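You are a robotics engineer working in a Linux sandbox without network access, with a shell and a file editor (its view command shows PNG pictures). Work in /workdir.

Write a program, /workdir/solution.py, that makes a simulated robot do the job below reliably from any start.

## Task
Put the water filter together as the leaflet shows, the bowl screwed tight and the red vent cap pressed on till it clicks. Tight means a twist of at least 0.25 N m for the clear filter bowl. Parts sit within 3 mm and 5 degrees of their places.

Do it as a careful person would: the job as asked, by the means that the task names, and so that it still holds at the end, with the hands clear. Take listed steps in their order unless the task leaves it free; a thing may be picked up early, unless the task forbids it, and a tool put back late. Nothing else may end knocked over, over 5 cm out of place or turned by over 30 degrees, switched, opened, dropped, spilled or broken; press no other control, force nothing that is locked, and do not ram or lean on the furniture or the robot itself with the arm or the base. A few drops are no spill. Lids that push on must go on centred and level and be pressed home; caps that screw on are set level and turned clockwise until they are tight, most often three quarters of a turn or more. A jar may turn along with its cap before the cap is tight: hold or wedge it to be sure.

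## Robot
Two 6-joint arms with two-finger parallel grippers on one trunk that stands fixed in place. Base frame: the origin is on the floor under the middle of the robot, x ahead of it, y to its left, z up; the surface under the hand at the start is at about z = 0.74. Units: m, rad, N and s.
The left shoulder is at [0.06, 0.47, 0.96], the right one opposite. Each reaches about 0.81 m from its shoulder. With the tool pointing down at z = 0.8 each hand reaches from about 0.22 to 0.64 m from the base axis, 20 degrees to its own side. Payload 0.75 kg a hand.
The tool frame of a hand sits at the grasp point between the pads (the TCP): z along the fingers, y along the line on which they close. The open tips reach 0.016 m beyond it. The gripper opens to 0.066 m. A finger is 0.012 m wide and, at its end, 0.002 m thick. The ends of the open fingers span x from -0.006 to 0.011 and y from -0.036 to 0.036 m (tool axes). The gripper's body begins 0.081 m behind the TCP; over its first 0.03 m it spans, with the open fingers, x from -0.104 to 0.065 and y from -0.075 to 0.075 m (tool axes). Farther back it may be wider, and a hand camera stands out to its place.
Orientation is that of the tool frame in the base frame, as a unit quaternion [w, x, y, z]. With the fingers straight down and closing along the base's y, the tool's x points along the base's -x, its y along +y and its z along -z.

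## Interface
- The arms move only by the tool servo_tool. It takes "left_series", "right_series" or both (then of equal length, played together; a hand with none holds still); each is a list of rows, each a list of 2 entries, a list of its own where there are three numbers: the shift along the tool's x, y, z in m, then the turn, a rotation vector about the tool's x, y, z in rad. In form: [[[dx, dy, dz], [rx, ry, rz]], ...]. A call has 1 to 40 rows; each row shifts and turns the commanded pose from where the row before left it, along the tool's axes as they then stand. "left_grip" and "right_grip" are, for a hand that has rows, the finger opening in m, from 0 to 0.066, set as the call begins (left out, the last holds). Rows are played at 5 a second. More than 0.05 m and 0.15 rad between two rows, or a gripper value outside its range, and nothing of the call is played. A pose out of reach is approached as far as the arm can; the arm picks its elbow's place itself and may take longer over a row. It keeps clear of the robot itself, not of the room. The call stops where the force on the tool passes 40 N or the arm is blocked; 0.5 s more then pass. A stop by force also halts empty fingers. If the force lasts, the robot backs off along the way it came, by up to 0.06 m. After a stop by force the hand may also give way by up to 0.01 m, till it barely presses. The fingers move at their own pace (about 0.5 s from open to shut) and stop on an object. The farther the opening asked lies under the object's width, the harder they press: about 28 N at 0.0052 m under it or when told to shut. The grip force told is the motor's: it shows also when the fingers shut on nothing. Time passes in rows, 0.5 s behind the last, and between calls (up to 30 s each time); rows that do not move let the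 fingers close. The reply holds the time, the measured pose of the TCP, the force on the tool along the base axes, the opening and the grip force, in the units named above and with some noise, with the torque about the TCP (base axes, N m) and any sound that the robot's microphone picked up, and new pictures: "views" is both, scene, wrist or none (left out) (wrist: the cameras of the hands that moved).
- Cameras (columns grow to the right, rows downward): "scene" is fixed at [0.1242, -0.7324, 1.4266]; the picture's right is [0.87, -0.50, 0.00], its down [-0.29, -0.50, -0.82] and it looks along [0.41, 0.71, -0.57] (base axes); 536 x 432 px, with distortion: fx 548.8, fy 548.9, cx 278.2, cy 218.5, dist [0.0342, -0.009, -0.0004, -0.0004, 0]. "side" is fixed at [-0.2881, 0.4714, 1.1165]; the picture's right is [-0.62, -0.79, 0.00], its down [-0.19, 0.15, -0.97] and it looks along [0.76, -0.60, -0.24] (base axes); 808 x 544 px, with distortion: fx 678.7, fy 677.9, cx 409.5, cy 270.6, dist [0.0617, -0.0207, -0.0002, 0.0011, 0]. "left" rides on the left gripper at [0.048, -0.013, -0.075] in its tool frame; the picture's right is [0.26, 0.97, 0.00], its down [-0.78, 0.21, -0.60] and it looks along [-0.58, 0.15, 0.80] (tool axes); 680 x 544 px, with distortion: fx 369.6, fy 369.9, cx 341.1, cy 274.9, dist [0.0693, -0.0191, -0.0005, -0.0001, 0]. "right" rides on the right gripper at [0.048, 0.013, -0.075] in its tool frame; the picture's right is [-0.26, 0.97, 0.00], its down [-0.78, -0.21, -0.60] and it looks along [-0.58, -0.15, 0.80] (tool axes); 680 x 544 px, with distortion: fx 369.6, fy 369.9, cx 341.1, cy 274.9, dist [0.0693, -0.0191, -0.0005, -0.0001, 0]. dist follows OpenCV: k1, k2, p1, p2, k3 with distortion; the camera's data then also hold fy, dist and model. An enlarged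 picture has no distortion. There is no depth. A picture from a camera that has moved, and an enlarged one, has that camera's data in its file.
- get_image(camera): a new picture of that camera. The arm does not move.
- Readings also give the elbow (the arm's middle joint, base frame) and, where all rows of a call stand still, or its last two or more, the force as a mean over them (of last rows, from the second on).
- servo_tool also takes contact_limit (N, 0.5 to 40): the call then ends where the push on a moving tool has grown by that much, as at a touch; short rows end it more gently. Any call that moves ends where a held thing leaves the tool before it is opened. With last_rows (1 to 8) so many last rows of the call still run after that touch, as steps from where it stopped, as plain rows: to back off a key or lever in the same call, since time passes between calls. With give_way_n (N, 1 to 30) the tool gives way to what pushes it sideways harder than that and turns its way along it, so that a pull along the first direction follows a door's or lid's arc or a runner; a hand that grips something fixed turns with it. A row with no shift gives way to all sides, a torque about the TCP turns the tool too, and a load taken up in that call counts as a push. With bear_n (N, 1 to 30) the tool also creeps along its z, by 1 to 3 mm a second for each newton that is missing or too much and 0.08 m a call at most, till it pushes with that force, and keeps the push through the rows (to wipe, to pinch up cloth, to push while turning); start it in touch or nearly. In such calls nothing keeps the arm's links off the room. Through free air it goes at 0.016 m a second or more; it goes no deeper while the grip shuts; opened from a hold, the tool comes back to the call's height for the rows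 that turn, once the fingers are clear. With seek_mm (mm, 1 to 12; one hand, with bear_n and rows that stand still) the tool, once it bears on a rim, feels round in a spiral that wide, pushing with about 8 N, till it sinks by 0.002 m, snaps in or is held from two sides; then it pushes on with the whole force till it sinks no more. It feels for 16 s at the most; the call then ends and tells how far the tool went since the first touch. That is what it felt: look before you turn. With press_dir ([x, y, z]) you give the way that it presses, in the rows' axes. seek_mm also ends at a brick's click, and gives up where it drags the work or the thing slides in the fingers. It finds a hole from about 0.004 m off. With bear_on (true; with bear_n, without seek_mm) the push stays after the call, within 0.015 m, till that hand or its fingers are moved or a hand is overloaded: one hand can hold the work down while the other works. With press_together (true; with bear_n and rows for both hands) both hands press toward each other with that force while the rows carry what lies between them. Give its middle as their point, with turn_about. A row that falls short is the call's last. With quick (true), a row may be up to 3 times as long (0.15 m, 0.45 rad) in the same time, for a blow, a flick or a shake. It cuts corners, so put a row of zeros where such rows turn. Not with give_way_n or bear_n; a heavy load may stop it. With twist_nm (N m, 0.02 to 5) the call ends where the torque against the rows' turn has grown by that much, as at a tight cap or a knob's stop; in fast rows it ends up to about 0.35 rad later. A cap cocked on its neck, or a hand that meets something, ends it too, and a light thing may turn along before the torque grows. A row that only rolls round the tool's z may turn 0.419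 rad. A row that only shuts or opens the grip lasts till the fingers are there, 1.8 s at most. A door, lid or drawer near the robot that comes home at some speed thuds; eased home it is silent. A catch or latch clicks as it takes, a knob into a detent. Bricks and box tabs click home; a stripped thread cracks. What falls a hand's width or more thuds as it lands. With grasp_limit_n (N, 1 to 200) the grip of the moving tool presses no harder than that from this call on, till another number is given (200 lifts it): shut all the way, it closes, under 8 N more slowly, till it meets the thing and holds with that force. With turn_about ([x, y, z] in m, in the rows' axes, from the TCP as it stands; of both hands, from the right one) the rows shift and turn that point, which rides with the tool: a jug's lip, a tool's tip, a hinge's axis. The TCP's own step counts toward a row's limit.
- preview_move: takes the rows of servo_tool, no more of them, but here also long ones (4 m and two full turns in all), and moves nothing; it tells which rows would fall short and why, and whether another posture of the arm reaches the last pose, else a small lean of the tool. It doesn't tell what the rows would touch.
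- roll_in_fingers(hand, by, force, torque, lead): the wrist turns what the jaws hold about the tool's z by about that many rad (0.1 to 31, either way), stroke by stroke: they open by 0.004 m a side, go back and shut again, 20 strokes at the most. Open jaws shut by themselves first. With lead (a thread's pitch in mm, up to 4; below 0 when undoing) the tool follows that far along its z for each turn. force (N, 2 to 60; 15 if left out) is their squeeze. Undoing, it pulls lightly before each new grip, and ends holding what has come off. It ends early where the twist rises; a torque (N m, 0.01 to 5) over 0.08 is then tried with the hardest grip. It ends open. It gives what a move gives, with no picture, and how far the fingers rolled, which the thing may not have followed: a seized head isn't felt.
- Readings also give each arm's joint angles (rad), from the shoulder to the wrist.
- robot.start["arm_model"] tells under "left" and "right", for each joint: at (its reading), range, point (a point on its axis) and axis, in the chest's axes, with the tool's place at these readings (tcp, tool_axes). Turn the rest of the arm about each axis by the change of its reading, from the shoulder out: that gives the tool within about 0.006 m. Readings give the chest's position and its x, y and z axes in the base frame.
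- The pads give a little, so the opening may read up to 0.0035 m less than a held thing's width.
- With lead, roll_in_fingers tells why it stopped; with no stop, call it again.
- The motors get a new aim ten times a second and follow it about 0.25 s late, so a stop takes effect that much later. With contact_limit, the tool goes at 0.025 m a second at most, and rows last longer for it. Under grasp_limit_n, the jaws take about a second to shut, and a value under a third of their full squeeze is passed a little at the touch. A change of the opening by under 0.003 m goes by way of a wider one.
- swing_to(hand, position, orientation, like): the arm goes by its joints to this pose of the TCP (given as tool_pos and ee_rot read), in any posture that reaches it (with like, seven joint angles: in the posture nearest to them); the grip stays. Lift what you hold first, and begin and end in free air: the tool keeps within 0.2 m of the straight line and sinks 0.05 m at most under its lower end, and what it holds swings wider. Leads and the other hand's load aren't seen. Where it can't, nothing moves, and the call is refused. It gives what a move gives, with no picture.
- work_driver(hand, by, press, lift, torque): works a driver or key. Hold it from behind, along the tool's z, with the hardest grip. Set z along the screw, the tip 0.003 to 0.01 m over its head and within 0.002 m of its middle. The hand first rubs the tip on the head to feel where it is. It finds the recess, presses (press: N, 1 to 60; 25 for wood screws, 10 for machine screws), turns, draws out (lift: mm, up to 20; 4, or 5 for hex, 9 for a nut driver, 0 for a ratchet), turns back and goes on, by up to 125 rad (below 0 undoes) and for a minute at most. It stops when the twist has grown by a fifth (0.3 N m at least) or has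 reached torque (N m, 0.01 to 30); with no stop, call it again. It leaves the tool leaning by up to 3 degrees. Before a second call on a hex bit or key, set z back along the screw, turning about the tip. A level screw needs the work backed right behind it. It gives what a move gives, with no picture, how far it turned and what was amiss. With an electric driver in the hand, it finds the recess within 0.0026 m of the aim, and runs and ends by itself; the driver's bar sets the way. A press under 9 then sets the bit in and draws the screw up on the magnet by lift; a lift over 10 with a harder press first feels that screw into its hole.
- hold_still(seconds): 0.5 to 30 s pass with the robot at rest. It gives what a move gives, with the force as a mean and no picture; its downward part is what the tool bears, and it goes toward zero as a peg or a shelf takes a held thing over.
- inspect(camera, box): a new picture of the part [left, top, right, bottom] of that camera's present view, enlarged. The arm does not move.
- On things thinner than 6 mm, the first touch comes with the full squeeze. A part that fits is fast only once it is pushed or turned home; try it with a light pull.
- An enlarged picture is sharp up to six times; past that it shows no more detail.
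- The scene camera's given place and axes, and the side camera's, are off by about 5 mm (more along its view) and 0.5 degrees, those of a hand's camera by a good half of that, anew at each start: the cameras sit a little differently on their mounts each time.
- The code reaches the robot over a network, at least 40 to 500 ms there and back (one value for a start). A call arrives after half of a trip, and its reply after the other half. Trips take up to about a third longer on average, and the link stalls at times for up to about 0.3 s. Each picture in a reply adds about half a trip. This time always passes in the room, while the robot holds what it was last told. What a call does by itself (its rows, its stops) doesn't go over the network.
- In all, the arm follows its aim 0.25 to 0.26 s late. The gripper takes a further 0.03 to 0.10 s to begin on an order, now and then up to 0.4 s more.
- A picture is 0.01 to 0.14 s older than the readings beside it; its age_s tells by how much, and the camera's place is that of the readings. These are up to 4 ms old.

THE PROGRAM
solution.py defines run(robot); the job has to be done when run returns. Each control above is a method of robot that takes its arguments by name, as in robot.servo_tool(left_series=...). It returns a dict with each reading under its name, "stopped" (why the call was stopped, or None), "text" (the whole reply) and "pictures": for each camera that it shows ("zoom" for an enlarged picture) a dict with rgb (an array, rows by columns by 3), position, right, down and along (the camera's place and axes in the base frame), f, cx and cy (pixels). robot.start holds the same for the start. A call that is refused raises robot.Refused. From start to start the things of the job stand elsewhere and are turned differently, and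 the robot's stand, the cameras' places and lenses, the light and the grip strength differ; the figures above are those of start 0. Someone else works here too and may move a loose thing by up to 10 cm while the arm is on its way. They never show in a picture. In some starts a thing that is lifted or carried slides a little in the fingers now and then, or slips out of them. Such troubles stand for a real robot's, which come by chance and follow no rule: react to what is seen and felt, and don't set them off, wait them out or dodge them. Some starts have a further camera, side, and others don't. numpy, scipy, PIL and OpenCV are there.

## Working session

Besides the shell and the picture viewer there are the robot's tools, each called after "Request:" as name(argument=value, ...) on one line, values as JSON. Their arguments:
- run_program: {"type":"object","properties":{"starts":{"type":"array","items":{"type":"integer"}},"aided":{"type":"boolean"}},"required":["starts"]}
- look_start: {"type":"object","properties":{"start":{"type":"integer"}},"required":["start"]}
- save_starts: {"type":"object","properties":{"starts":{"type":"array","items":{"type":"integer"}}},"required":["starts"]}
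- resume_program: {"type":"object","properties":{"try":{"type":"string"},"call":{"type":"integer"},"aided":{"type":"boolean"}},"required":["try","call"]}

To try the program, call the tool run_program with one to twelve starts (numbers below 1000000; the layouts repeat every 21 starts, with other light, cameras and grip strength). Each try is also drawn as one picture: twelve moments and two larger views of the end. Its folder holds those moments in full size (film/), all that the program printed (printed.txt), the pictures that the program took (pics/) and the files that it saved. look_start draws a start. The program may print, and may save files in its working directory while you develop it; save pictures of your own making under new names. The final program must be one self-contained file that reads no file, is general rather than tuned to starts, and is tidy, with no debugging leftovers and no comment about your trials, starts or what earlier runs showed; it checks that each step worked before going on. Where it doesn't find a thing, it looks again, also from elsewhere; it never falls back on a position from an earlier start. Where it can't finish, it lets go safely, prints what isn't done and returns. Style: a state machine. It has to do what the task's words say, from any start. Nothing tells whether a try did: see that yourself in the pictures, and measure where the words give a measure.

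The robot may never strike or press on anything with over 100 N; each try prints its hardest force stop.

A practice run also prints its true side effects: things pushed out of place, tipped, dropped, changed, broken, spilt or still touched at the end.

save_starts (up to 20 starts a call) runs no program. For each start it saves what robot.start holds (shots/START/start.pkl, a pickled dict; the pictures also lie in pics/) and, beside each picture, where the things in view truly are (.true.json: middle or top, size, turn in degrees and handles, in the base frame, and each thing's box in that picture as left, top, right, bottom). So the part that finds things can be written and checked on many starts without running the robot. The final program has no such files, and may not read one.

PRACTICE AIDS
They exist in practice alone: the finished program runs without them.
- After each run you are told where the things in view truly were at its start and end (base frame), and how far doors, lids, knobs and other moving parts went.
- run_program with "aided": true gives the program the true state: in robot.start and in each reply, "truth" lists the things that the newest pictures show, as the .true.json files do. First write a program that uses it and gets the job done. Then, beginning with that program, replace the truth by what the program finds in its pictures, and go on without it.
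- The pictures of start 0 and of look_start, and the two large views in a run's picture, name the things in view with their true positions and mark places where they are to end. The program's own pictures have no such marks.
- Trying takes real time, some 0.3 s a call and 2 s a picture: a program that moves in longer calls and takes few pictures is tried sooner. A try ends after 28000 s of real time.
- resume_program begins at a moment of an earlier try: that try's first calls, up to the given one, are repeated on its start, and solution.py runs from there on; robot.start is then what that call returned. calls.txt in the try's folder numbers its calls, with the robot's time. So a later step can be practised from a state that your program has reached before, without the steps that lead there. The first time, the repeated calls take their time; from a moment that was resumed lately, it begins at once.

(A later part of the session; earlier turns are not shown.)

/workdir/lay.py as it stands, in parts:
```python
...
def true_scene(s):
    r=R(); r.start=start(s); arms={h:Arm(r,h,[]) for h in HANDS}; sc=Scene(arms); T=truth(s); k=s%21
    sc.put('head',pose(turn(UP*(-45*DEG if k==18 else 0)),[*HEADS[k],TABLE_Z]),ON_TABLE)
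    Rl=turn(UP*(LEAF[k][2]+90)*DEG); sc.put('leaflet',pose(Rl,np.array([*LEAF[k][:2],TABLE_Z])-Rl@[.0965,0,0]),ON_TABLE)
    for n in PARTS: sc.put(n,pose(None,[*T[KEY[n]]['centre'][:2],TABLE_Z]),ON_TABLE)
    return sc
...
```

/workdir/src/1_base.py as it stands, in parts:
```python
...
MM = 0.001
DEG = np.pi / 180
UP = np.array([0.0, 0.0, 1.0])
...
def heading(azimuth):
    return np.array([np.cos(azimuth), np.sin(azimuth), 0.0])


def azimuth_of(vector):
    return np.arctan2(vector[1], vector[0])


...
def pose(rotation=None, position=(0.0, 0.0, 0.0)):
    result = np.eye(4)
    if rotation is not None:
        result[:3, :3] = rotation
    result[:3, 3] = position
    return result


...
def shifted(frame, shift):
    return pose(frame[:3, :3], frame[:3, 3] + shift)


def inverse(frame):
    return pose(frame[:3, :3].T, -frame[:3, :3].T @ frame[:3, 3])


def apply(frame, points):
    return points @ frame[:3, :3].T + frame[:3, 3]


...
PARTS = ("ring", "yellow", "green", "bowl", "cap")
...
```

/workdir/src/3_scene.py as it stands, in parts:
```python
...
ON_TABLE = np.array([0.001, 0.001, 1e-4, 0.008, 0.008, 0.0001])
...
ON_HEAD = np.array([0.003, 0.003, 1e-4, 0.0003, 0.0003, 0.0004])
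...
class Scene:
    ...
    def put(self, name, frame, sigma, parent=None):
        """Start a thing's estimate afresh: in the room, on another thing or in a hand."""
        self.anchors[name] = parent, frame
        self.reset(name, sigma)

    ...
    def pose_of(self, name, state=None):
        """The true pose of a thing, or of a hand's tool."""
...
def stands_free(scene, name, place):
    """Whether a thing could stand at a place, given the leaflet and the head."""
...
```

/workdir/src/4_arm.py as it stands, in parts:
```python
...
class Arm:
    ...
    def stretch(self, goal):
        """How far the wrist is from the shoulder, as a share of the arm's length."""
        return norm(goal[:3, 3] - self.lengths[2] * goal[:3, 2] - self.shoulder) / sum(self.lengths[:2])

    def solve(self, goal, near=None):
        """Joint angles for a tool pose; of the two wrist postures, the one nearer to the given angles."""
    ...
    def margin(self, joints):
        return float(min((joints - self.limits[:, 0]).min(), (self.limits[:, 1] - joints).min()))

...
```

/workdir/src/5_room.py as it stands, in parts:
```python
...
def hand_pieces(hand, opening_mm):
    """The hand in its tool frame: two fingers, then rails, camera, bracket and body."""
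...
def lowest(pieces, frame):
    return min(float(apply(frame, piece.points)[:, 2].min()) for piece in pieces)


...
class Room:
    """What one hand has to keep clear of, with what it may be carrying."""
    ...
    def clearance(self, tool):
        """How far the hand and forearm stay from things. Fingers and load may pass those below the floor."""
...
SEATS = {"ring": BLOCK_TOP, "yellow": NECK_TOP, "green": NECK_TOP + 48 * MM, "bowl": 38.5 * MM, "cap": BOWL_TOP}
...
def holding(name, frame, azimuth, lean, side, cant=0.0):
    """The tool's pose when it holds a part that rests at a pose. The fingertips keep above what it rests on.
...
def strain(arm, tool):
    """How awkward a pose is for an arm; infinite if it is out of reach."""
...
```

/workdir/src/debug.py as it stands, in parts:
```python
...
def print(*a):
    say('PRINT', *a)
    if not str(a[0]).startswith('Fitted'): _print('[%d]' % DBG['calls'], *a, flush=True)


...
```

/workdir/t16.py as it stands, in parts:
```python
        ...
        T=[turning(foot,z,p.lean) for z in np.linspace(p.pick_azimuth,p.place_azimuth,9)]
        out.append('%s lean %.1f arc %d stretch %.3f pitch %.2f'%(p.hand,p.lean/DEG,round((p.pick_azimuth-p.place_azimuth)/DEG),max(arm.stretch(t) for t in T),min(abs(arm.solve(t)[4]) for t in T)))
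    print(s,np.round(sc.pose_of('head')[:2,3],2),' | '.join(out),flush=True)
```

View /workdir/tmp/a.png

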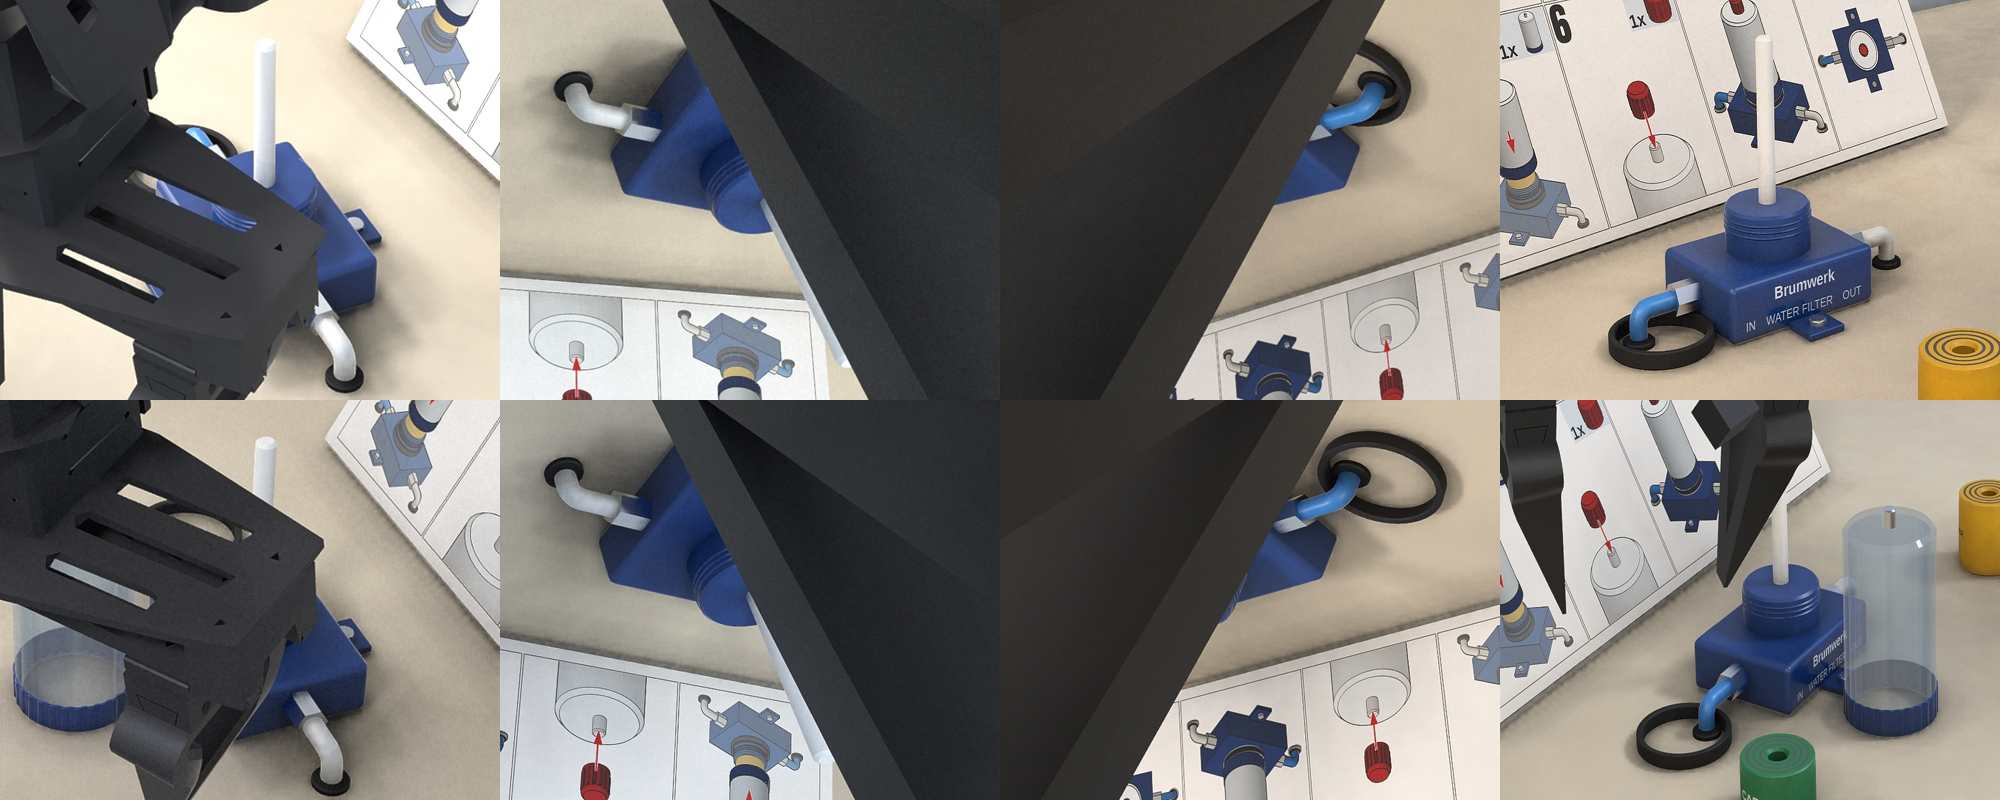

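```bash
cd /workdir && ls -d runs/02[4-7]*; for d in runs/025* runs/026* runs/027*; do echo == $d; tail -25 $d/printed.txt | cut -c1-200; done; ls runs/027*/pics | tail -20
```

```text
runs/024_start0
runs/024_start2
runs/024_start3
runs/024_start5
runs/024_start6
runs/024_start7
runs/025_start2
runs/026_start2
runs/027_start2
== runs/025_start2
== runs/026_start2
== runs/027_start2
021_left.json
021_left.png
023_left.json
023_left.png
026_left.json
026_left.png
028_left.json
028_left.png
031_left.json
031_left.png
033_left.json
033_left.png
036_left.json
036_left.png
038_left.json
038_left.png
039_zoom.json
039_zoom.png
040_zoom.json
040_zoom.png
```

Request:
run_program(starts=[500021,500022,500023,500024,500025,500026,500027,500028,500029,500030])

```text
start 500021: the program ran to its end; ended at 703 s after 281 calls; force stops 0; side effects: none; picture: runs/062_start500021/film.png
truly, at the start (base frame, m): black seal ring middle [0.432, 0.184, 0.744], turned -42.0 degrees; yellow softener cartridge middle [0.324, -0.122, 0.764], turned -82.0 degrees; green carbon cartridge middle [0.467, -0.082, 0.756], turned 147.0 degrees; clear filter bowl middle [0.377, -0.019, 0.799], turned -121.0 degrees; red vent cap middle [0.523, 0.257, 0.748], turned 164.0 degrees; leaflet middle [0.686, -0.049, 0.873], turned -97.0 degrees
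truly, at the end (base frame, m): black seal ring middle [0.52, 0.05, 0.774], turned -68.0 degrees; yellow softener cartridge middle [0.521, 0.05, 0.817], turned -95.0 degrees; green carbon cartridge middle [0.52, 0.05, 0.857], turned 128.0 degrees; clear filter bowl middle [0.52, 0.05, 0.838], turned -100.0 degrees; red vent cap middle [0.52, 0.05, 0.896], turned 123.0 degrees
Fitted: black seal ring.
Fitted: yellow softener cartridge.
Fitted: green carbon cartridge.
Fitted: clear filter bowl.
Fitted: red vent cap.
The filter is put together.

start 500022: the program ran to its end; ended at 645 s after 244 calls; force stops 0; side effects: none; picture: runs/062_start500022/film.png
truly, at the start (base frame, m): black seal ring middle [0.33, 0.097, 0.744], turned 31.0 degrees; yellow softener cartridge middle [0.38, -0.209, 0.764], turned 37.0 degrees; green carbon cartridge middle [0.582, 0.198, 0.756], turned -140.0 degrees; clear filter bowl middle [0.517, -0.172, 0.799], turned 58.0 degrees; red vent cap middle [0.418, -0.014, 0.748], turned 61.0 degrees
truly, at the end (base frame, m): black seal ring middle [0.52, 0.051, 0.774], turned 23.0 degrees; yellow softener cartridge middle [0.521, 0.051, 0.817], turned 47.0 degrees; green carbon cartridge middle [0.52, 0.049, 0.857], turned -153.0 degrees; clear filter bowl middle [0.52, 0.05, 0.838], turned 89.0 degrees; red vent cap middle [0.52, 0.05, 0.896], turned 72.0 degrees
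Fitted: black seal ring.
Fitted: yellow softener cartridge.
Fitted: green carbon cartridge.
Fitted: clear filter bowl.
Fitted: red vent cap.
The filter is put together.

start 500023: the program ran to its end; ended at 789 s after 322 calls; force stops 0; side effects: none; picture: runs/062_start500023/film.png
truly, at the start (base frame, m): black seal ring middle [0.422, 0.238, 0.744], turned 117.0 degrees; yellow softener cartridge middle [0.451, 0.022, 0.764], turned 160.0 degrees; green carbon cartridge middle [0.551, 0.324, 0.756], turned -21.0 degrees; clear filter bowl middle [0.582, -0.17, 0.799], turned -67.0 degrees; red vent cap middle [0.614, 0.096, 0.748], turned -173.0 degrees
truly, at the end (base frame, m): black seal ring middle [0.519, 0.15, 0.774], turned 89.0 degrees; yellow softener cartridge middle [0.521, 0.15, 0.817], turned 174.0 degrees; green carbon cartridge middle [0.521, 0.15, 0.857], turned -61.0 degrees; clear filter bowl middle [0.52, 0.15, 0.838], turned -61.0 degrees; red vent cap middle [0.52, 0.15, 0.896], turned 149.0 degrees
Fitted: black seal ring.
Fitted: yellow softener cartridge.
Fitted: green carbon cartridge.
Setback: the clear filter bowl has slid in the fingers.
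Fitted: clear filter bowl.
Fitted: red vent cap.
The filter is put together.

start 500024: the program ran to its end; ended at 325 s after 129 calls; force stops 0; side effects: none; picture: runs/062_start500024/film.png
truly, at the start (base frame, m): black seal ring middle [0.358, -0.038, 0.744], turned 62.0 degrees; yellow softener cartridge middle [0.469, 0.087, 0.764], turned 117.0 degrees; green carbon cartridge middle [0.681, 0.184, 0.756], turned 126.0 degrees; clear filter bowl middle [0.401, -0.265, 0.799], turned 39.0 degrees; red vent cap middle [0.47, 0.287, 0.748], turned -17.0 degrees
truly, at the end (base frame, m): black seal ring middle [0.52, -0.049, 0.774], turned 46.0 degrees; yellow softener cartridge middle [0.521, -0.05, 0.817], turned 106.0 degrees; green carbon cartridge middle [0.755, 0.172, 0.756], turned 126.0 degrees; clear filter bowl middle [0.401, -0.265, 0.799], turned 39.0 degrees; red vent cap middle [0.47, 0.287, 0.748], turned -17.0 degrees; leaflet middle [0.671, -0.114, 0.873], turned -97.0 degrees
Fitted: black seal ring.
Fitted: yellow softener cartridge.
Setback: the green carbon cartridge is not where it was.
Setback: no hand can get at the green carbon cartridge.
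Setback: no hand can get at the green carbon cartridge.
Setback: no hand can get at the green carbon cartridge.
Setback: no hand can get at the green carbon cartridge.
Setback: no hand can get at the green carbon cartridge.
Setback: no hand can get at the green carbon cartridge.
Setback: no hand can get at the green carbon cartridge.
Setback: no hand can get at the green carbon cartridge.
Setback: no hand can get at the green carbon cartridge.
Setback: no hand can get at the green carbon cartridge.
Setback: no hand can get at the green carbon cartridge.
Setback: no hand can get at the green carbon cartridge.
Setback: no hand can get at the green carbon cartridge.
Not done: green carbon cartridge, clear filter bowl, red vent cap.

start 500025: the program ran to its end; ended at 551 s after 238 calls; force stops 0; side effects: none; picture: runs/062_start500025/film.png
truly, at the start (base frame, m): black seal ring middle [0.573, -0.159, 0.744], turned -58.0 degrees; yellow softener cartridge middle [0.409, -0.288, 0.764], turned 6.0 degrees; green carbon cartridge middle [0.441, 0.009, 0.756], turned -85.0 degrees; clear filter bowl middle [0.472, -0.191, 0.799], turned 100.0 degrees; red vent cap middle [0.493, 0.228, 0.748], turned -134.0 degrees
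truly, at the end (base frame, m): black seal ring middle [0.52, -0.049, 0.774], turned -141.0 degrees; yellow softener cartridge middle [0.521, -0.049, 0.817], turned 53.0 degrees; green carbon cartridge middle [0.521, -0.049, 0.857], turned -71.0 degrees; clear filter bowl middle [0.52, -0.05, 0.838], turned 76.0 degrees; red vent cap middle [0.52, -0.05, 0.896], turned -154.0 degrees
Fitted: black seal ring.
Fitted: yellow softener cartridge.
Fitted: green carbon cartridge.
Fitted: clear filter bowl.
Fitted: red vent cap.
The filter is put together.

start 500026: the program ran to its end; ended at 610 s after 265 calls; force stops 0; side effects: none; picture: runs/062_start500026/film.png
truly, at the start (base frame, m): black seal ring middle [0.461, 0.327, 0.744], turned -18.0 degrees; yellow softener cartridge middle [0.427, -0.107, 0.764], turned 137.0 degrees; green carbon cartridge middle [0.468, 0.158, 0.756], turned 179.0 degrees; clear filter bowl middle [0.432, 0.074, 0.799], turned -21.0 degrees; red vent cap middle [0.496, 0.227, 0.748], turned -68.0 degrees
truly, at the end (base frame, m): black seal ring middle [0.52, 0.05, 0.774], turned -86.0 degrees; yellow softener cartridge middle [0.52, 0.051, 0.817], turned 163.0 degrees; green carbon cartridge middle [0.521, 0.05, 0.857], turned -171.0 degrees; clear filter bowl middle [0.52, 0.05, 0.838], turned -47.0 degrees; red vent cap middle [0.52, 0.05, 0.896], turned -104.0 degrees
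Setback: the black seal ring is not where it was.
Fitted: black seal ring.
Fitted: yellow softener cartridge.
Fitted: green carbon cartridge.
Fitted: clear filter bowl.
Fitted: red vent cap.
The filter is put together.

start 500027: the program ran to its end; ended at 569 s after 248 calls; force stops 0; side effects: none; picture: runs/062_start500027/film.png
truly, at the start (base frame, m): black seal ring middle [0.488, -0.241, 0.744], turned 62.0 degrees; yellow softener cartridge middle [0.488, -0.122, 0.764], turned -47.0 degrees; green carbon cartridge middle [0.535, 0.265, 0.756], turned -67.0 degrees; clear filter bowl middle [0.592, -0.366, 0.799], turned 95.0 degrees; red vent cap middle [0.476, 0.079, 0.748], turned 71.0 degrees
truly, at the end (base frame, m): black seal ring middle [0.52, -0.05, 0.774], turned 102.0 degrees; yellow softener cartridge middle [0.521, -0.05, 0.817], turned -32.0 degrees; green carbon cartridge middle [0.52, -0.049, 0.857], turned -78.0 degrees; clear filter bowl middle [0.52, -0.05, 0.838], turned 141.0 degrees; red vent cap middle [0.52, -0.05, 0.896], turned 68.0 degrees
Fitted: black seal ring.
Fitted: yellow softener cartridge.
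Fitted: green carbon cartridge.
Fitted: clear filter bowl.
Fitted: red vent cap.
The filter is put together.

start 500028: the program ran to its end; ended at 637 s after 255 calls; force stops 0; side effects: none; picture: runs/062_start500028/film.png
truly, at the start (base frame, m): black seal ring middle [0.41, 0.043, 0.744], turned 43.0 degrees; yellow softener cartridge middle [0.323, -0.183, 0.764], turned -107.0 degrees; green carbon cartridge middle [0.514, -0.129, 0.756], turned 73.0 degrees; clear filter bowl middle [0.393, -0.372, 0.799], turned -53.0 degrees; red vent cap middle [0.481, -0.33, 0.748], turned 115.0 degrees
truly, at the end (base frame, m): black seal ring middle [0.474, -0.262, 0.774], turned 22.0 degrees; yellow softener cartridge middle [0.474, -0.261, 0.817], turned -98.0 degrees; green carbon cartridge middle [0.474, -0.262, 0.857], turned 55.0 degrees; clear filter bowl middle [0.474, -0.262, 0.838], turned -51.0 degrees; red vent cap middle [0.474, -0.262, 0.896], turned 16.0 degrees
Fitted: black seal ring.
Fitted: yellow softener cartridge.
Fitted: green carbon cartridge.
Fitted: clear filter bowl.
Fitted: red vent cap.
The filter is put together.

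start 500029: the program ran to its end; ended at 603 s after 275 calls; force stops 0; side effects: none; picture: runs/062_start500029/film.png
truly, at the start (base frame, m): black seal ring middle [0.313, 0.008, 0.744], turned 14.0 degrees; yellow softener cartridge middle [0.355, -0.157, 0.764], turned -163.0 degrees; green carbon cartridge middle [0.596, 0.152, 0.756], turned -69.0 degrees; clear filter bowl middle [0.518, -0.168, 0.799], turned 165.0 degrees; red vent cap middle [0.618, 0.291, 0.748], turned 16.0 degrees
truly, at the end (base frame, m): black seal ring middle [0.52, 0.05, 0.774], turned -7.0 degrees; yellow softener cartridge middle [0.521, 0.05, 0.817], turned -142.0 degrees; green carbon cartridge middle [0.52, 0.05, 0.857], turned -78.0 degrees; clear filter bowl middle [0.52, 0.05, 0.838], turned -165.0 degrees; red vent cap middle [0.52, 0.05, 0.896], turned -6.0 degrees
Fitted: black seal ring.
Fitted: yellow softener cartridge.
Setback: the left hand is held back.
Fitted: green carbon cartridge.
Fitted: clear filter bowl.
Fitted: red vent cap.
The filter is put together.

start 500030: the program ran to its end; ended at 752 s after 286 calls; force stops 0; side effects: none; picture: runs/062_start500030/film.png
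truly, at the start (base frame, m): black seal ring middle [0.364, 0.28, 0.744], turned -164.0 degrees; yellow softener cartridge middle [0.51, -0.134, 0.764], turned -72.0 degrees; green carbon cartridge middle [0.351, 0.114, 0.756], turned 62.0 degrees; clear filter bowl middle [0.318, -0.17, 0.799], turned 70.0 degrees; red vent cap middle [0.545, 0.287, 0.748], turned 36.0 degrees; leaflet middle [0.687, 0.138, 0.873], turned -89.0 degrees
truly, at the end (base frame, m): black seal ring middle [0.52, 0.05, 0.774], turned 173.0 degrees; yellow softener cartridge middle [0.52, 0.05, 0.817], turned -83.0 degrees; green carbon cartridge middle [0.521, 0.05, 0.857], turned 52.0 degrees; clear filter bowl middle [0.52, 0.05, 0.838], turned 52.0 degrees; red vent cap middle [0.52, 0.05, 0.896], turned 30.0 degrees; leaflet middle [0.687, 0.138, 0.873], turned -89.0 degrees
Fitted: black seal ring.
Fitted: yellow softener cartridge.
Setback: the left hand was stopped on its way (stopped in row 9 (left hand): the held thing left the tool; the commanded pose is now the measured one).
Fitted: green carbon cartridge.
Fitted: clear filter bowl.
Fitted: red vent cap.
The filter is put together.
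```

View /workdir/runs/062_start500024/film.png

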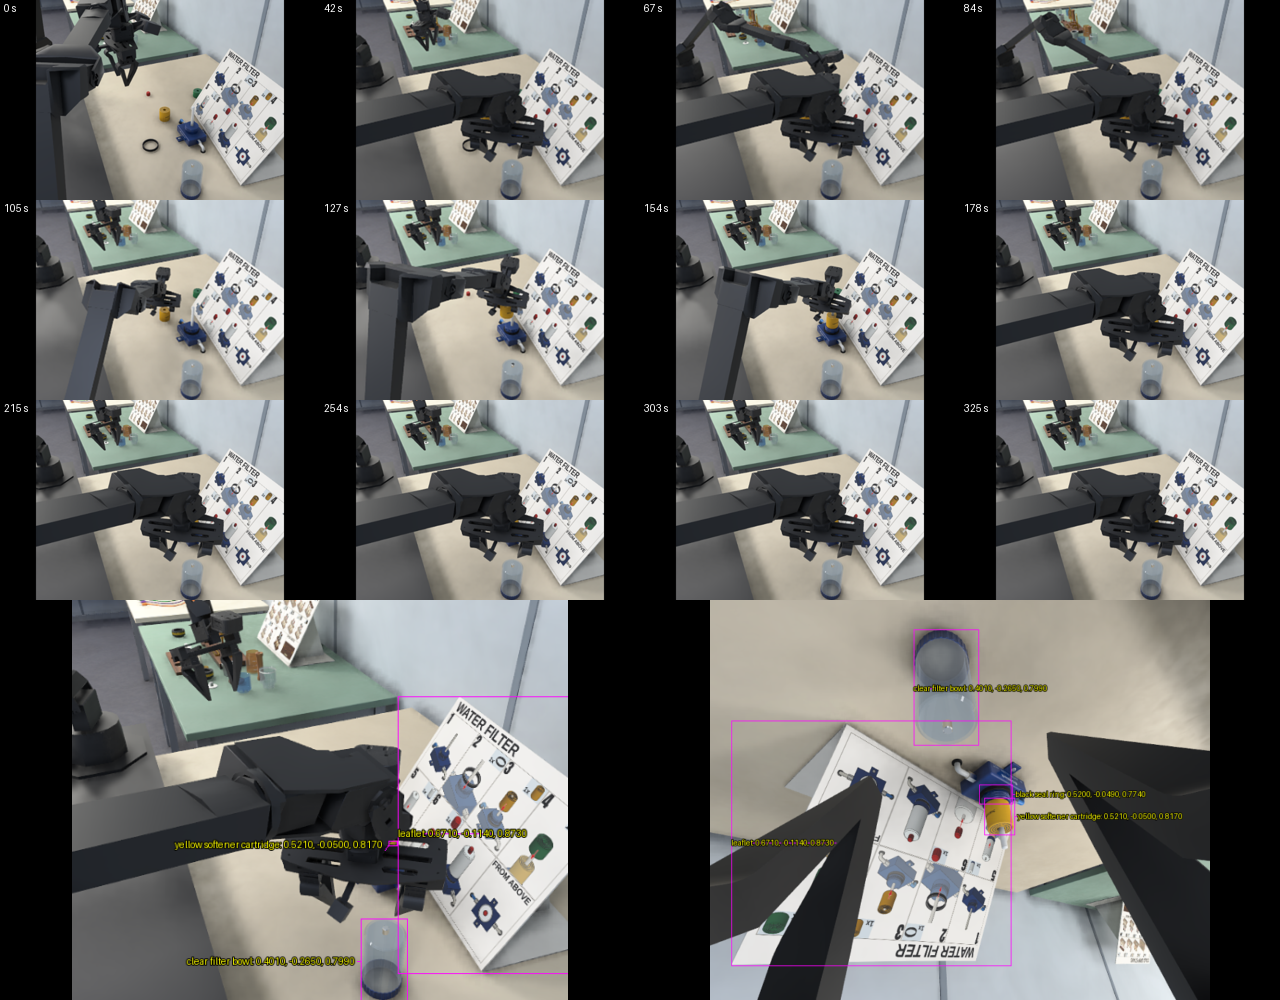

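```bash
cd /workdir; cat t30.py; echo ------; cat t36.py; echo -----; cat t28.py; echo; sed -n 1,400p runs/062_start500029/calls.txt | cut -c1-220 | sed -n 85,125p
```

```text
# share of places 5-10 cm from a part's start that have no hold; saves the hard cases
from lay import *
import sys,time
rng=np.random.default_rng(int(sys.argv[1])); hard=[]; n=0
for k in range(int(sys.argv[2])):
    s=int(rng.choice([i for i in range(21) if i not in (0,2)])); name=PARTS[rng.integers(5)]; sc=true_scene(s)
    for o in PARTS[:PARTS.index(name)]: sc.put(o,pose(None,SEATS[o]*UP),ON_HEAD,'head')
    p0=sc.pose_of(name)[:3,3]; oth=np.vstack([apply(sc.pose_of(o),skin(o)) for o in sc.anchors if o!=name])
    for _ in range(100):
        p=p0+rng.uniform(.05,.1)*heading(rng.uniform(0,7))
        if stands_free(sc,name,p) and np.linalg.norm((oth[oth[:,2]<.87]-p)[:,:2],axis=1).min()-SHAPES[name].radius>.008: break
    else: continue
    sc.put(name,pose(None,p),ON_TABLE)
    for o in PARTS[PARTS.index(name)+1:]: sc.forget(o)
    c=table_holds(sc,name)[0][3]; n+=1
    if c>6: print(s,name,np.round(p[:2]/MM),np.round(apply(inverse(sc.pose_of('head')),p)[:2]/MM),'leaf',np.round(apply(inverse(sc.pose_of('leaflet')),p)[:2]/MM),'%.1f'%c,flush=True); hard.append((s,name,p,c))
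print(n,sum(h[3]==np.inf for h in hard)); pickle.dump(hard,open('tmp/hard%s.pkl'%sys.argv[1],'wb'))
------
from lay import *
import sys,time
k=sys.argv[1]
cases=pickle.load(open('tmp/real%s.pkl'%k,'rb'))+[(s,n,pose(None,p)) for s,n,p,c in pickle.load(open('tmp/hard%s.pkl'%k,'rb')) if c==np.inf]+pickle.load(open('tmp/fall%s.pkl'%k,'rb'))
ok=0
for s,name,frame in cases:
    sc=true_scene(s)
    for o in PARTS[:PARTS.index(name)]: sc.put(o,pose(None,SEATS[o]*UP),ON_HEAD,'head')
    for o in PARTS[PARTS.index(name)+1:]: sc.forget(o)
    sc.put(name,frame,ON_TABLE); t0=time.time(); mid=middle_of(name,frame)
    p=(plan_carry if frame[2,2]>.95 else plan_righting)(sc,name); ok+=p is not NO_PLAN
    print(('%d %s %s %s'%(s,name,np.round(apply(inverse(sc.pose_of('head')),mid)[:2]/MM),'lying %d'%(azimuth_of(frame[:3,2])/DEG) if abs(frame[2,2])<.95 else 'up %d'%frame[2,2])).ljust(36),
      'NONE' if p is NO_PLAN else '%.1f %s lean %.0f az %.0f cant %.0f ov %.1f rest %s'%(p.cost,p.hand,p.lean/DEG,p.pick_azimuth/DEG,p.cant/DEG,overlap(name,frame,p)/MM,None if p.rest is None else round(tilt_of(p.rest)/DEG)),'%.0fs'%(time.time()-t0),flush=True)
print(ok,len(cases))
-----
from dev import *
import sys,time,os,re
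exec(''.join(open(f).read() for f in sorted(glob.glob('src/[1-7]_*.py'))))
def load(path):
    d=pickle.load(open(path,'rb')); arms={}
    for h in HANDS: a=arms[h]=Arm.__new__(Arm); vars(a).update(d['arms'][h])
    sc=Scene(arms); vars(sc).update(d['scene']); return sc,d
if __name__=='__main__':
  for k in ('054','248'):
    sc,d=load('runs/053_start4003/keep_%s_choose.pkl'%k); name='cap'; frame=sc.pose_of(name)
    print(k,'lengths',sc.arms['left'].lengths)
    for op in (0.04,0.026):
        res=[]
        for hand in HANDS:
            room=Room(sc,hand,op,[name],other_arm=False)
            for lean in range(-30,81,5):
                for az in range(-180,180,5):
                    tool=holding(name,frame,az*DEG,lean*DEG,1)
                    s=strain(room.arm,tool)
                    if s<np.inf:
                        c=[room.clearance(tool),min(room.clearance(backed(tool,x)) for x in (.015,.035,.06)),min(room.clearance(backed(tool,x,True)) for x in (.015,.03,.045))]
                        res.append((round(min(c[0],c[2])*1e3,1),hand,lean,az,round(s,1),np.round(np.array(c)*1e3,1)))
        res.sort(key=lambda r:-r[0]); print(op,len(res)); [print('  ',r) for r in res[:8]]

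85 184.3 s servo_tool
86 186.5 s servo_tool
87 188.1 s servo_tool
88 189.9 s servo_tool
89 190.7 s swing_to
90 194.5 s servo_tool
91 195.7 s servo_tool
92 195.7 s inspect
93 195.8 s inspect
94 196.0 s inspect
95 196.1 s inspect
96 199.7 s get_image
97 200.5 s servo_tool
98 201.3 s servo_tool
99 201.5 s get_image
100 205.7 s inspect
101 205.8 s inspect
102 205.9 s inspect
103 206.1 s inspect
104 221.6 s servo_tool
105 222.3 s servo_tool
106 225.5 s servo_tool
107 226.2 s servo_tool
108 229.3 s servo_tool
109 231.7 s servo_tool
110 234.3 s servo_tool
111 235.9 s servo_tool
112 237.7 s servo_tool
113 238.5 s servo_tool
114 241.8 s servo_tool
115 242.6 s servo_tool
116 245.4 s servo_tool
117 246.1 s servo_tool
118 246.6 s inspect
119 249.0 s servo_tool
120 251.6 s servo_tool
121 254.2 s servo_tool
122 257.3 s servo_tool
123 258.1 s servo_tool
124 258.6 s inspect
125 261.2 s servo_tool
```

```bash
cd /workdir && cat lay.py; cat > t39.py <<'E'
from lay import *
import sys,time
sc=true_scene(14); name='green'
for o in PARTS[:PARTS.index(name)]: sc.put(o,pose(None,SEATS[o]*UP),ON_HEAD,'head')
p=np.array([.755,.172,.74]); sc.put(name,pose(None,p),ON_TABLE); frame=sc.pose_of(name)
a=sc.arms['left']; print(a.lengths,a.shoulder,'leaf',apply(inverse(sc.pose_of('leaflet')),p))
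room=Room(sc,'left',.056,[name],other_arm=False)
az=azimuth_of(p-a.shoulder)
for lean in range(45,76,5):
  for up in (0,.005,.01):
    t=shifted(holding(name,frame,az,lean*DEG,1),up*UP)
    print(lean,up,'stretch %.3f'%a.stretch(t),'strain %.1f'%strain(a,t),'clear %.1f'%(room.clearance(t)/MM),a.solve(t).round(2))
E
OMP_NUM_THREADS=1 python3 t39.py
```

```text
from dev import *
KEY=dict(ring='black',yellow='yellow',green='green',bowl='clear',cap='red')
HEADS=[(.52,-.05),(.52,-.05),(.52,-.05),(.52,-.05),(.57,0),(.52,-.05),(.57,-.1),(.52,-.05),(.52,0),(.57,.05),(.52,0),(.52,.05),(.52,.05),(.52,.15),(.52,-.05),(.52,-.05),(.52,.05),(.52,-.05),(.475,-.262),(.52,.05),(.52,.05)]
LEAF=[(.766,-.115,-81),(.758,-.082,-95),(.722,-.088,-85),(.795,-.078,-97),(.813,.101,-75),(.737,-.159,-98),(.797,.01,-96),(.768,.087,-71),(.784,-.012,-91),(.816,.017,-92),(.777,-.008,-95),(.69,-.06,-98),(.783,-.015,-99),(.765,.094,-90),(.676,-.13,-98),(.763,-.022,-85),(.751,.003,-100),(.749,-.088,-111),(.671,-.428,-149),(.792,.031,-101),(.703,.138,-91)]
exec(''.join(open(f).read() for f in sorted(glob.glob('src/[1-5]_*.py'))))
class R: pass
def true_scene(s):
    r=R(); r.start=start(s); arms={h:Arm(r,h,[]) for h in HANDS}; sc=Scene(arms); T=truth(s); k=s%21
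    sc.put('head',pose(turn(UP*(-45*DEG if k==18 else 0)),[*HEADS[k],TABLE_Z]),ON_TABLE)
    Rl=turn(UP*(LEAF[k][2]+90)*DEG); sc.put('leaflet',pose(Rl,np.array([*LEAF[k][:2],TABLE_Z])-Rl@[.0965,0,0]),ON_TABLE)
    for n in PARTS: sc.put(n,pose(None,[*T[KEY[n]]['centre'][:2],TABLE_Z]),ON_TABLE)
    return sc
def gap_round(scene, name, frame):
    return min(gap_to([piece for piece in SHAPES[other].pieces if piece.planes is not None], scene.pose_of(other), apply(frame, skin(name))) for other in set(scene.anchors) - {name, "ring"})
(0.30587804759413517, 0.299985116297459, 0.1997228830154422) [0.0599 0.4702 0.96  ] leaf [0.1327 0.3101 0.    ]
45 0 stretch 1.018 strain inf clear 19.3 [-0.41  1.45  0.23 -0.    0.68  0.  ]
45 0.005 stretch 1.017 strain inf clear 24.3 [-0.41  1.44  0.23 -0.    0.69  0.  ]
45 0.01 stretch 1.017 strain inf clear 29.3 [-0.41  1.43  0.23 -0.    0.69  0.  ]
50 0 stretch 1.000 strain inf clear 19.6 [-0.41  1.47  0.23 -0.    0.57  0.  ]
50 0.005 stretch 0.999 strain inf clear 24.6 [-0.41  1.44  0.27 -0.    0.56  0.  ]
50 0.01 stretch 0.999 strain inf clear 29.6 [-0.41  1.42  0.3  -0.    0.55  0.  ]
55 0 stretch 0.985 strain inf clear 11.0 [-0.41  1.34  0.54  0.    0.3  -0.  ]
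55 0.005 stretch 0.984 strain inf clear 16.0 [-0.41  1.33  0.55  0.    0.3  -0.  ]
55 0.01 stretch 0.983 strain inf clear 21.0 [-0.41  1.31  0.57  0.    0.3  -0.  ]
60 0 stretch 0.973 strain inf clear 2.4 [-0.41  1.31  0.66 -0.    0.12  0.  ]
60 0.005 stretch 0.972 strain inf clear 7.4 [-0.41  1.29  0.67 -0.    0.13  0.  ]
60 0.01 stretch 0.970 strain inf clear 12.4 [-0.41  1.28  0.68 -0.    0.13  0.  ]
65 0 stretch 0.964 strain inf clear -6.0 [-0.41  1.3   0.74  0.   -0.03 -0.  ]
65 0.005 stretch 0.962 strain inf clear -1.0 [-0.41  1.29  0.75  0.   -0.03 -0.  ]
65 0.01 stretch 0.961 strain inf clear 4.0 [-0.41  1.27  0.76  0.   -0.02 -0.  ]
70 0 stretch 0.958 strain inf clear -14.2 [-0.41  1.31  0.78  0.   -0.17 -0.  ]
70 0.005 stretch 0.956 strain inf clear -9.2 [-0.41  1.3   0.79  0.   -0.17 -0.  ]
70 0.01 stretch 0.954 strain inf clear -4.2 [-0.41  1.28  0.8   0.   -0.16 -0.  ]
75 0 stretch 0.956 strain inf clear -22.2 [-0.41  1.33  0.79  0.   -0.29 -0.  ]
75 0.005 stretch 0.953 strain inf clear -17.2 [-0.41  1.32  0.81  0.   -0.29 -0.  ]
75 0.01 stretch 0.952 strain inf clear -12.2 [-0.41  1.3   0.82  0.   -0.29 -0.  ]
```

```bash
cd /workdir && cat > t40.py <<'E'
from lay import *
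rng=np.random.default_rng(0)
sc=true_scene(14); a=sc.arms['left']; print(a.limits.round(3),a.crook)
# farthest horizontal distance from the shoulder for each part under several rules
def far(name,leans,margin,stretch,short=0,up=0):
    best=0,None
    for lean in leans:
        for D in np.arange(.80,.6,-.002):
            f=pose(None,a.shoulder*[1,1,0]+[D,0,.74]); t=shifted(holding(name,f,0,lean*DEG,1),[-short,0,up])
            if a.stretch(t)<stretch and a.margin(a.solve(t))>margin and lowest(hand_pieces('left',56)[2:],t)>.742:
                best=max(best,(round(D,3),lean)); break
    return best
L={}
for n in PARTS:
    L[n]=[far(n,range(40,66 if n=='bowl' else 51,5),.08,.985),far(n,range(40,81,5),.08,.985),far(n,range(40,81,5),.02,.985),far(n,range(40,81,5),.02,.985,.009,.006),far(n,range(40,81,5),.02,.985,.016,.006)]
    print(n,L[n])
cnt=np.zeros((5,5)); N=0
for s in range(21):
    if s in (0,2): continue
    sc=true_scene(s)
    for i,n in enumerate(PARTS):
        p0=sc.pose_of(n)[:3,3]; P=[]
        for _ in range(400):
            p=p0+rng.uniform(.05,.1)*heading(rng.uniform(0,7))
            if stands_free(sc,n,p): P.append(p)
        P=np.array(P); D=np.hypot(P[:,0]-.06,np.abs(P[:,1])-.47)
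        fr=[(D>l[0]).mean() for l in L[n]]; cnt[i]+=fr
        if fr[0]>0: print(s,n,round(np.hypot(p0[0]-.06,abs(p0[1])-.47),3),np.round(fr,2))
print((100*cnt/19).round(2),(100*cnt.sum(0)/95).round(2))
E
OMP_NUM_THREADS=1 python3 t40.py; grep -l "not where it was\|stands elsewhere" runs/0[4-6]*/printed.txt runs/0[4-6]*/log.txt 2>/dev/null | sed 's/\/[a-z]*.txt//' | sort -u | wc -l; ls -d runs/04[0-6]* runs/05[1-6]* runs/06* | wc -l
```

```text
[[-3.054  3.054]
 [-1.815  1.222]
 [ 0.035  3.107]
 [-3.054  3.054]
 [-1.833  2.199]
 [-3.054  3.054]] 0.1958420235427024
ring [(np.float64(0.72), 50), (np.float64(0.724), 55), (np.float64(0.738), 55), (np.float64(0.752), 60), (np.float64(0.76), 60)]
yellow [(np.float64(0.722), 50), (np.float64(0.726), 60), (np.float64(0.74), 65), (np.float64(0.752), 65), (np.float64(0.76), 65)]
green [(np.float64(0.716), 50), (np.float64(0.72), 60), (np.float64(0.736), 60), (np.float64(0.748), 60), (np.float64(0.754), 60)]
bowl [(np.float64(0.738), 65), (np.float64(0.738), 65), (np.float64(0.752), 65), (np.float64(0.764), 65), (np.float64(0.77), 65)]
cap [(np.float64(0.72), 50), (np.float64(0.724), 55), (np.float64(0.738), 55), (np.float64(0.752), 60), (np.float64(0.758), 60)]
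5 green 0.648 [0.14 0.11 0.03 0.   0.  ]
10 ring 0.63 [0.02 0.01 0.   0.   0.  ]
13 cap 0.668 [0.15 0.12 0.03 0.   0.  ]
14 green 0.684 [0.46 0.44 0.29 0.19 0.11]
19 green 0.623 [0.02 0.   0.   0.   0.  ]
[[0.13 0.03 0.   0.   0.  ]
 [0.   0.   0.   0.   0.  ]
 [3.21 2.87 1.68 0.99 0.57]
 [0.   0.   0.   0.   0.  ]
 [0.82 0.64 0.17 0.   0.  ]] [0.83 0.71 0.37 0.2  0.11]
46
98
```

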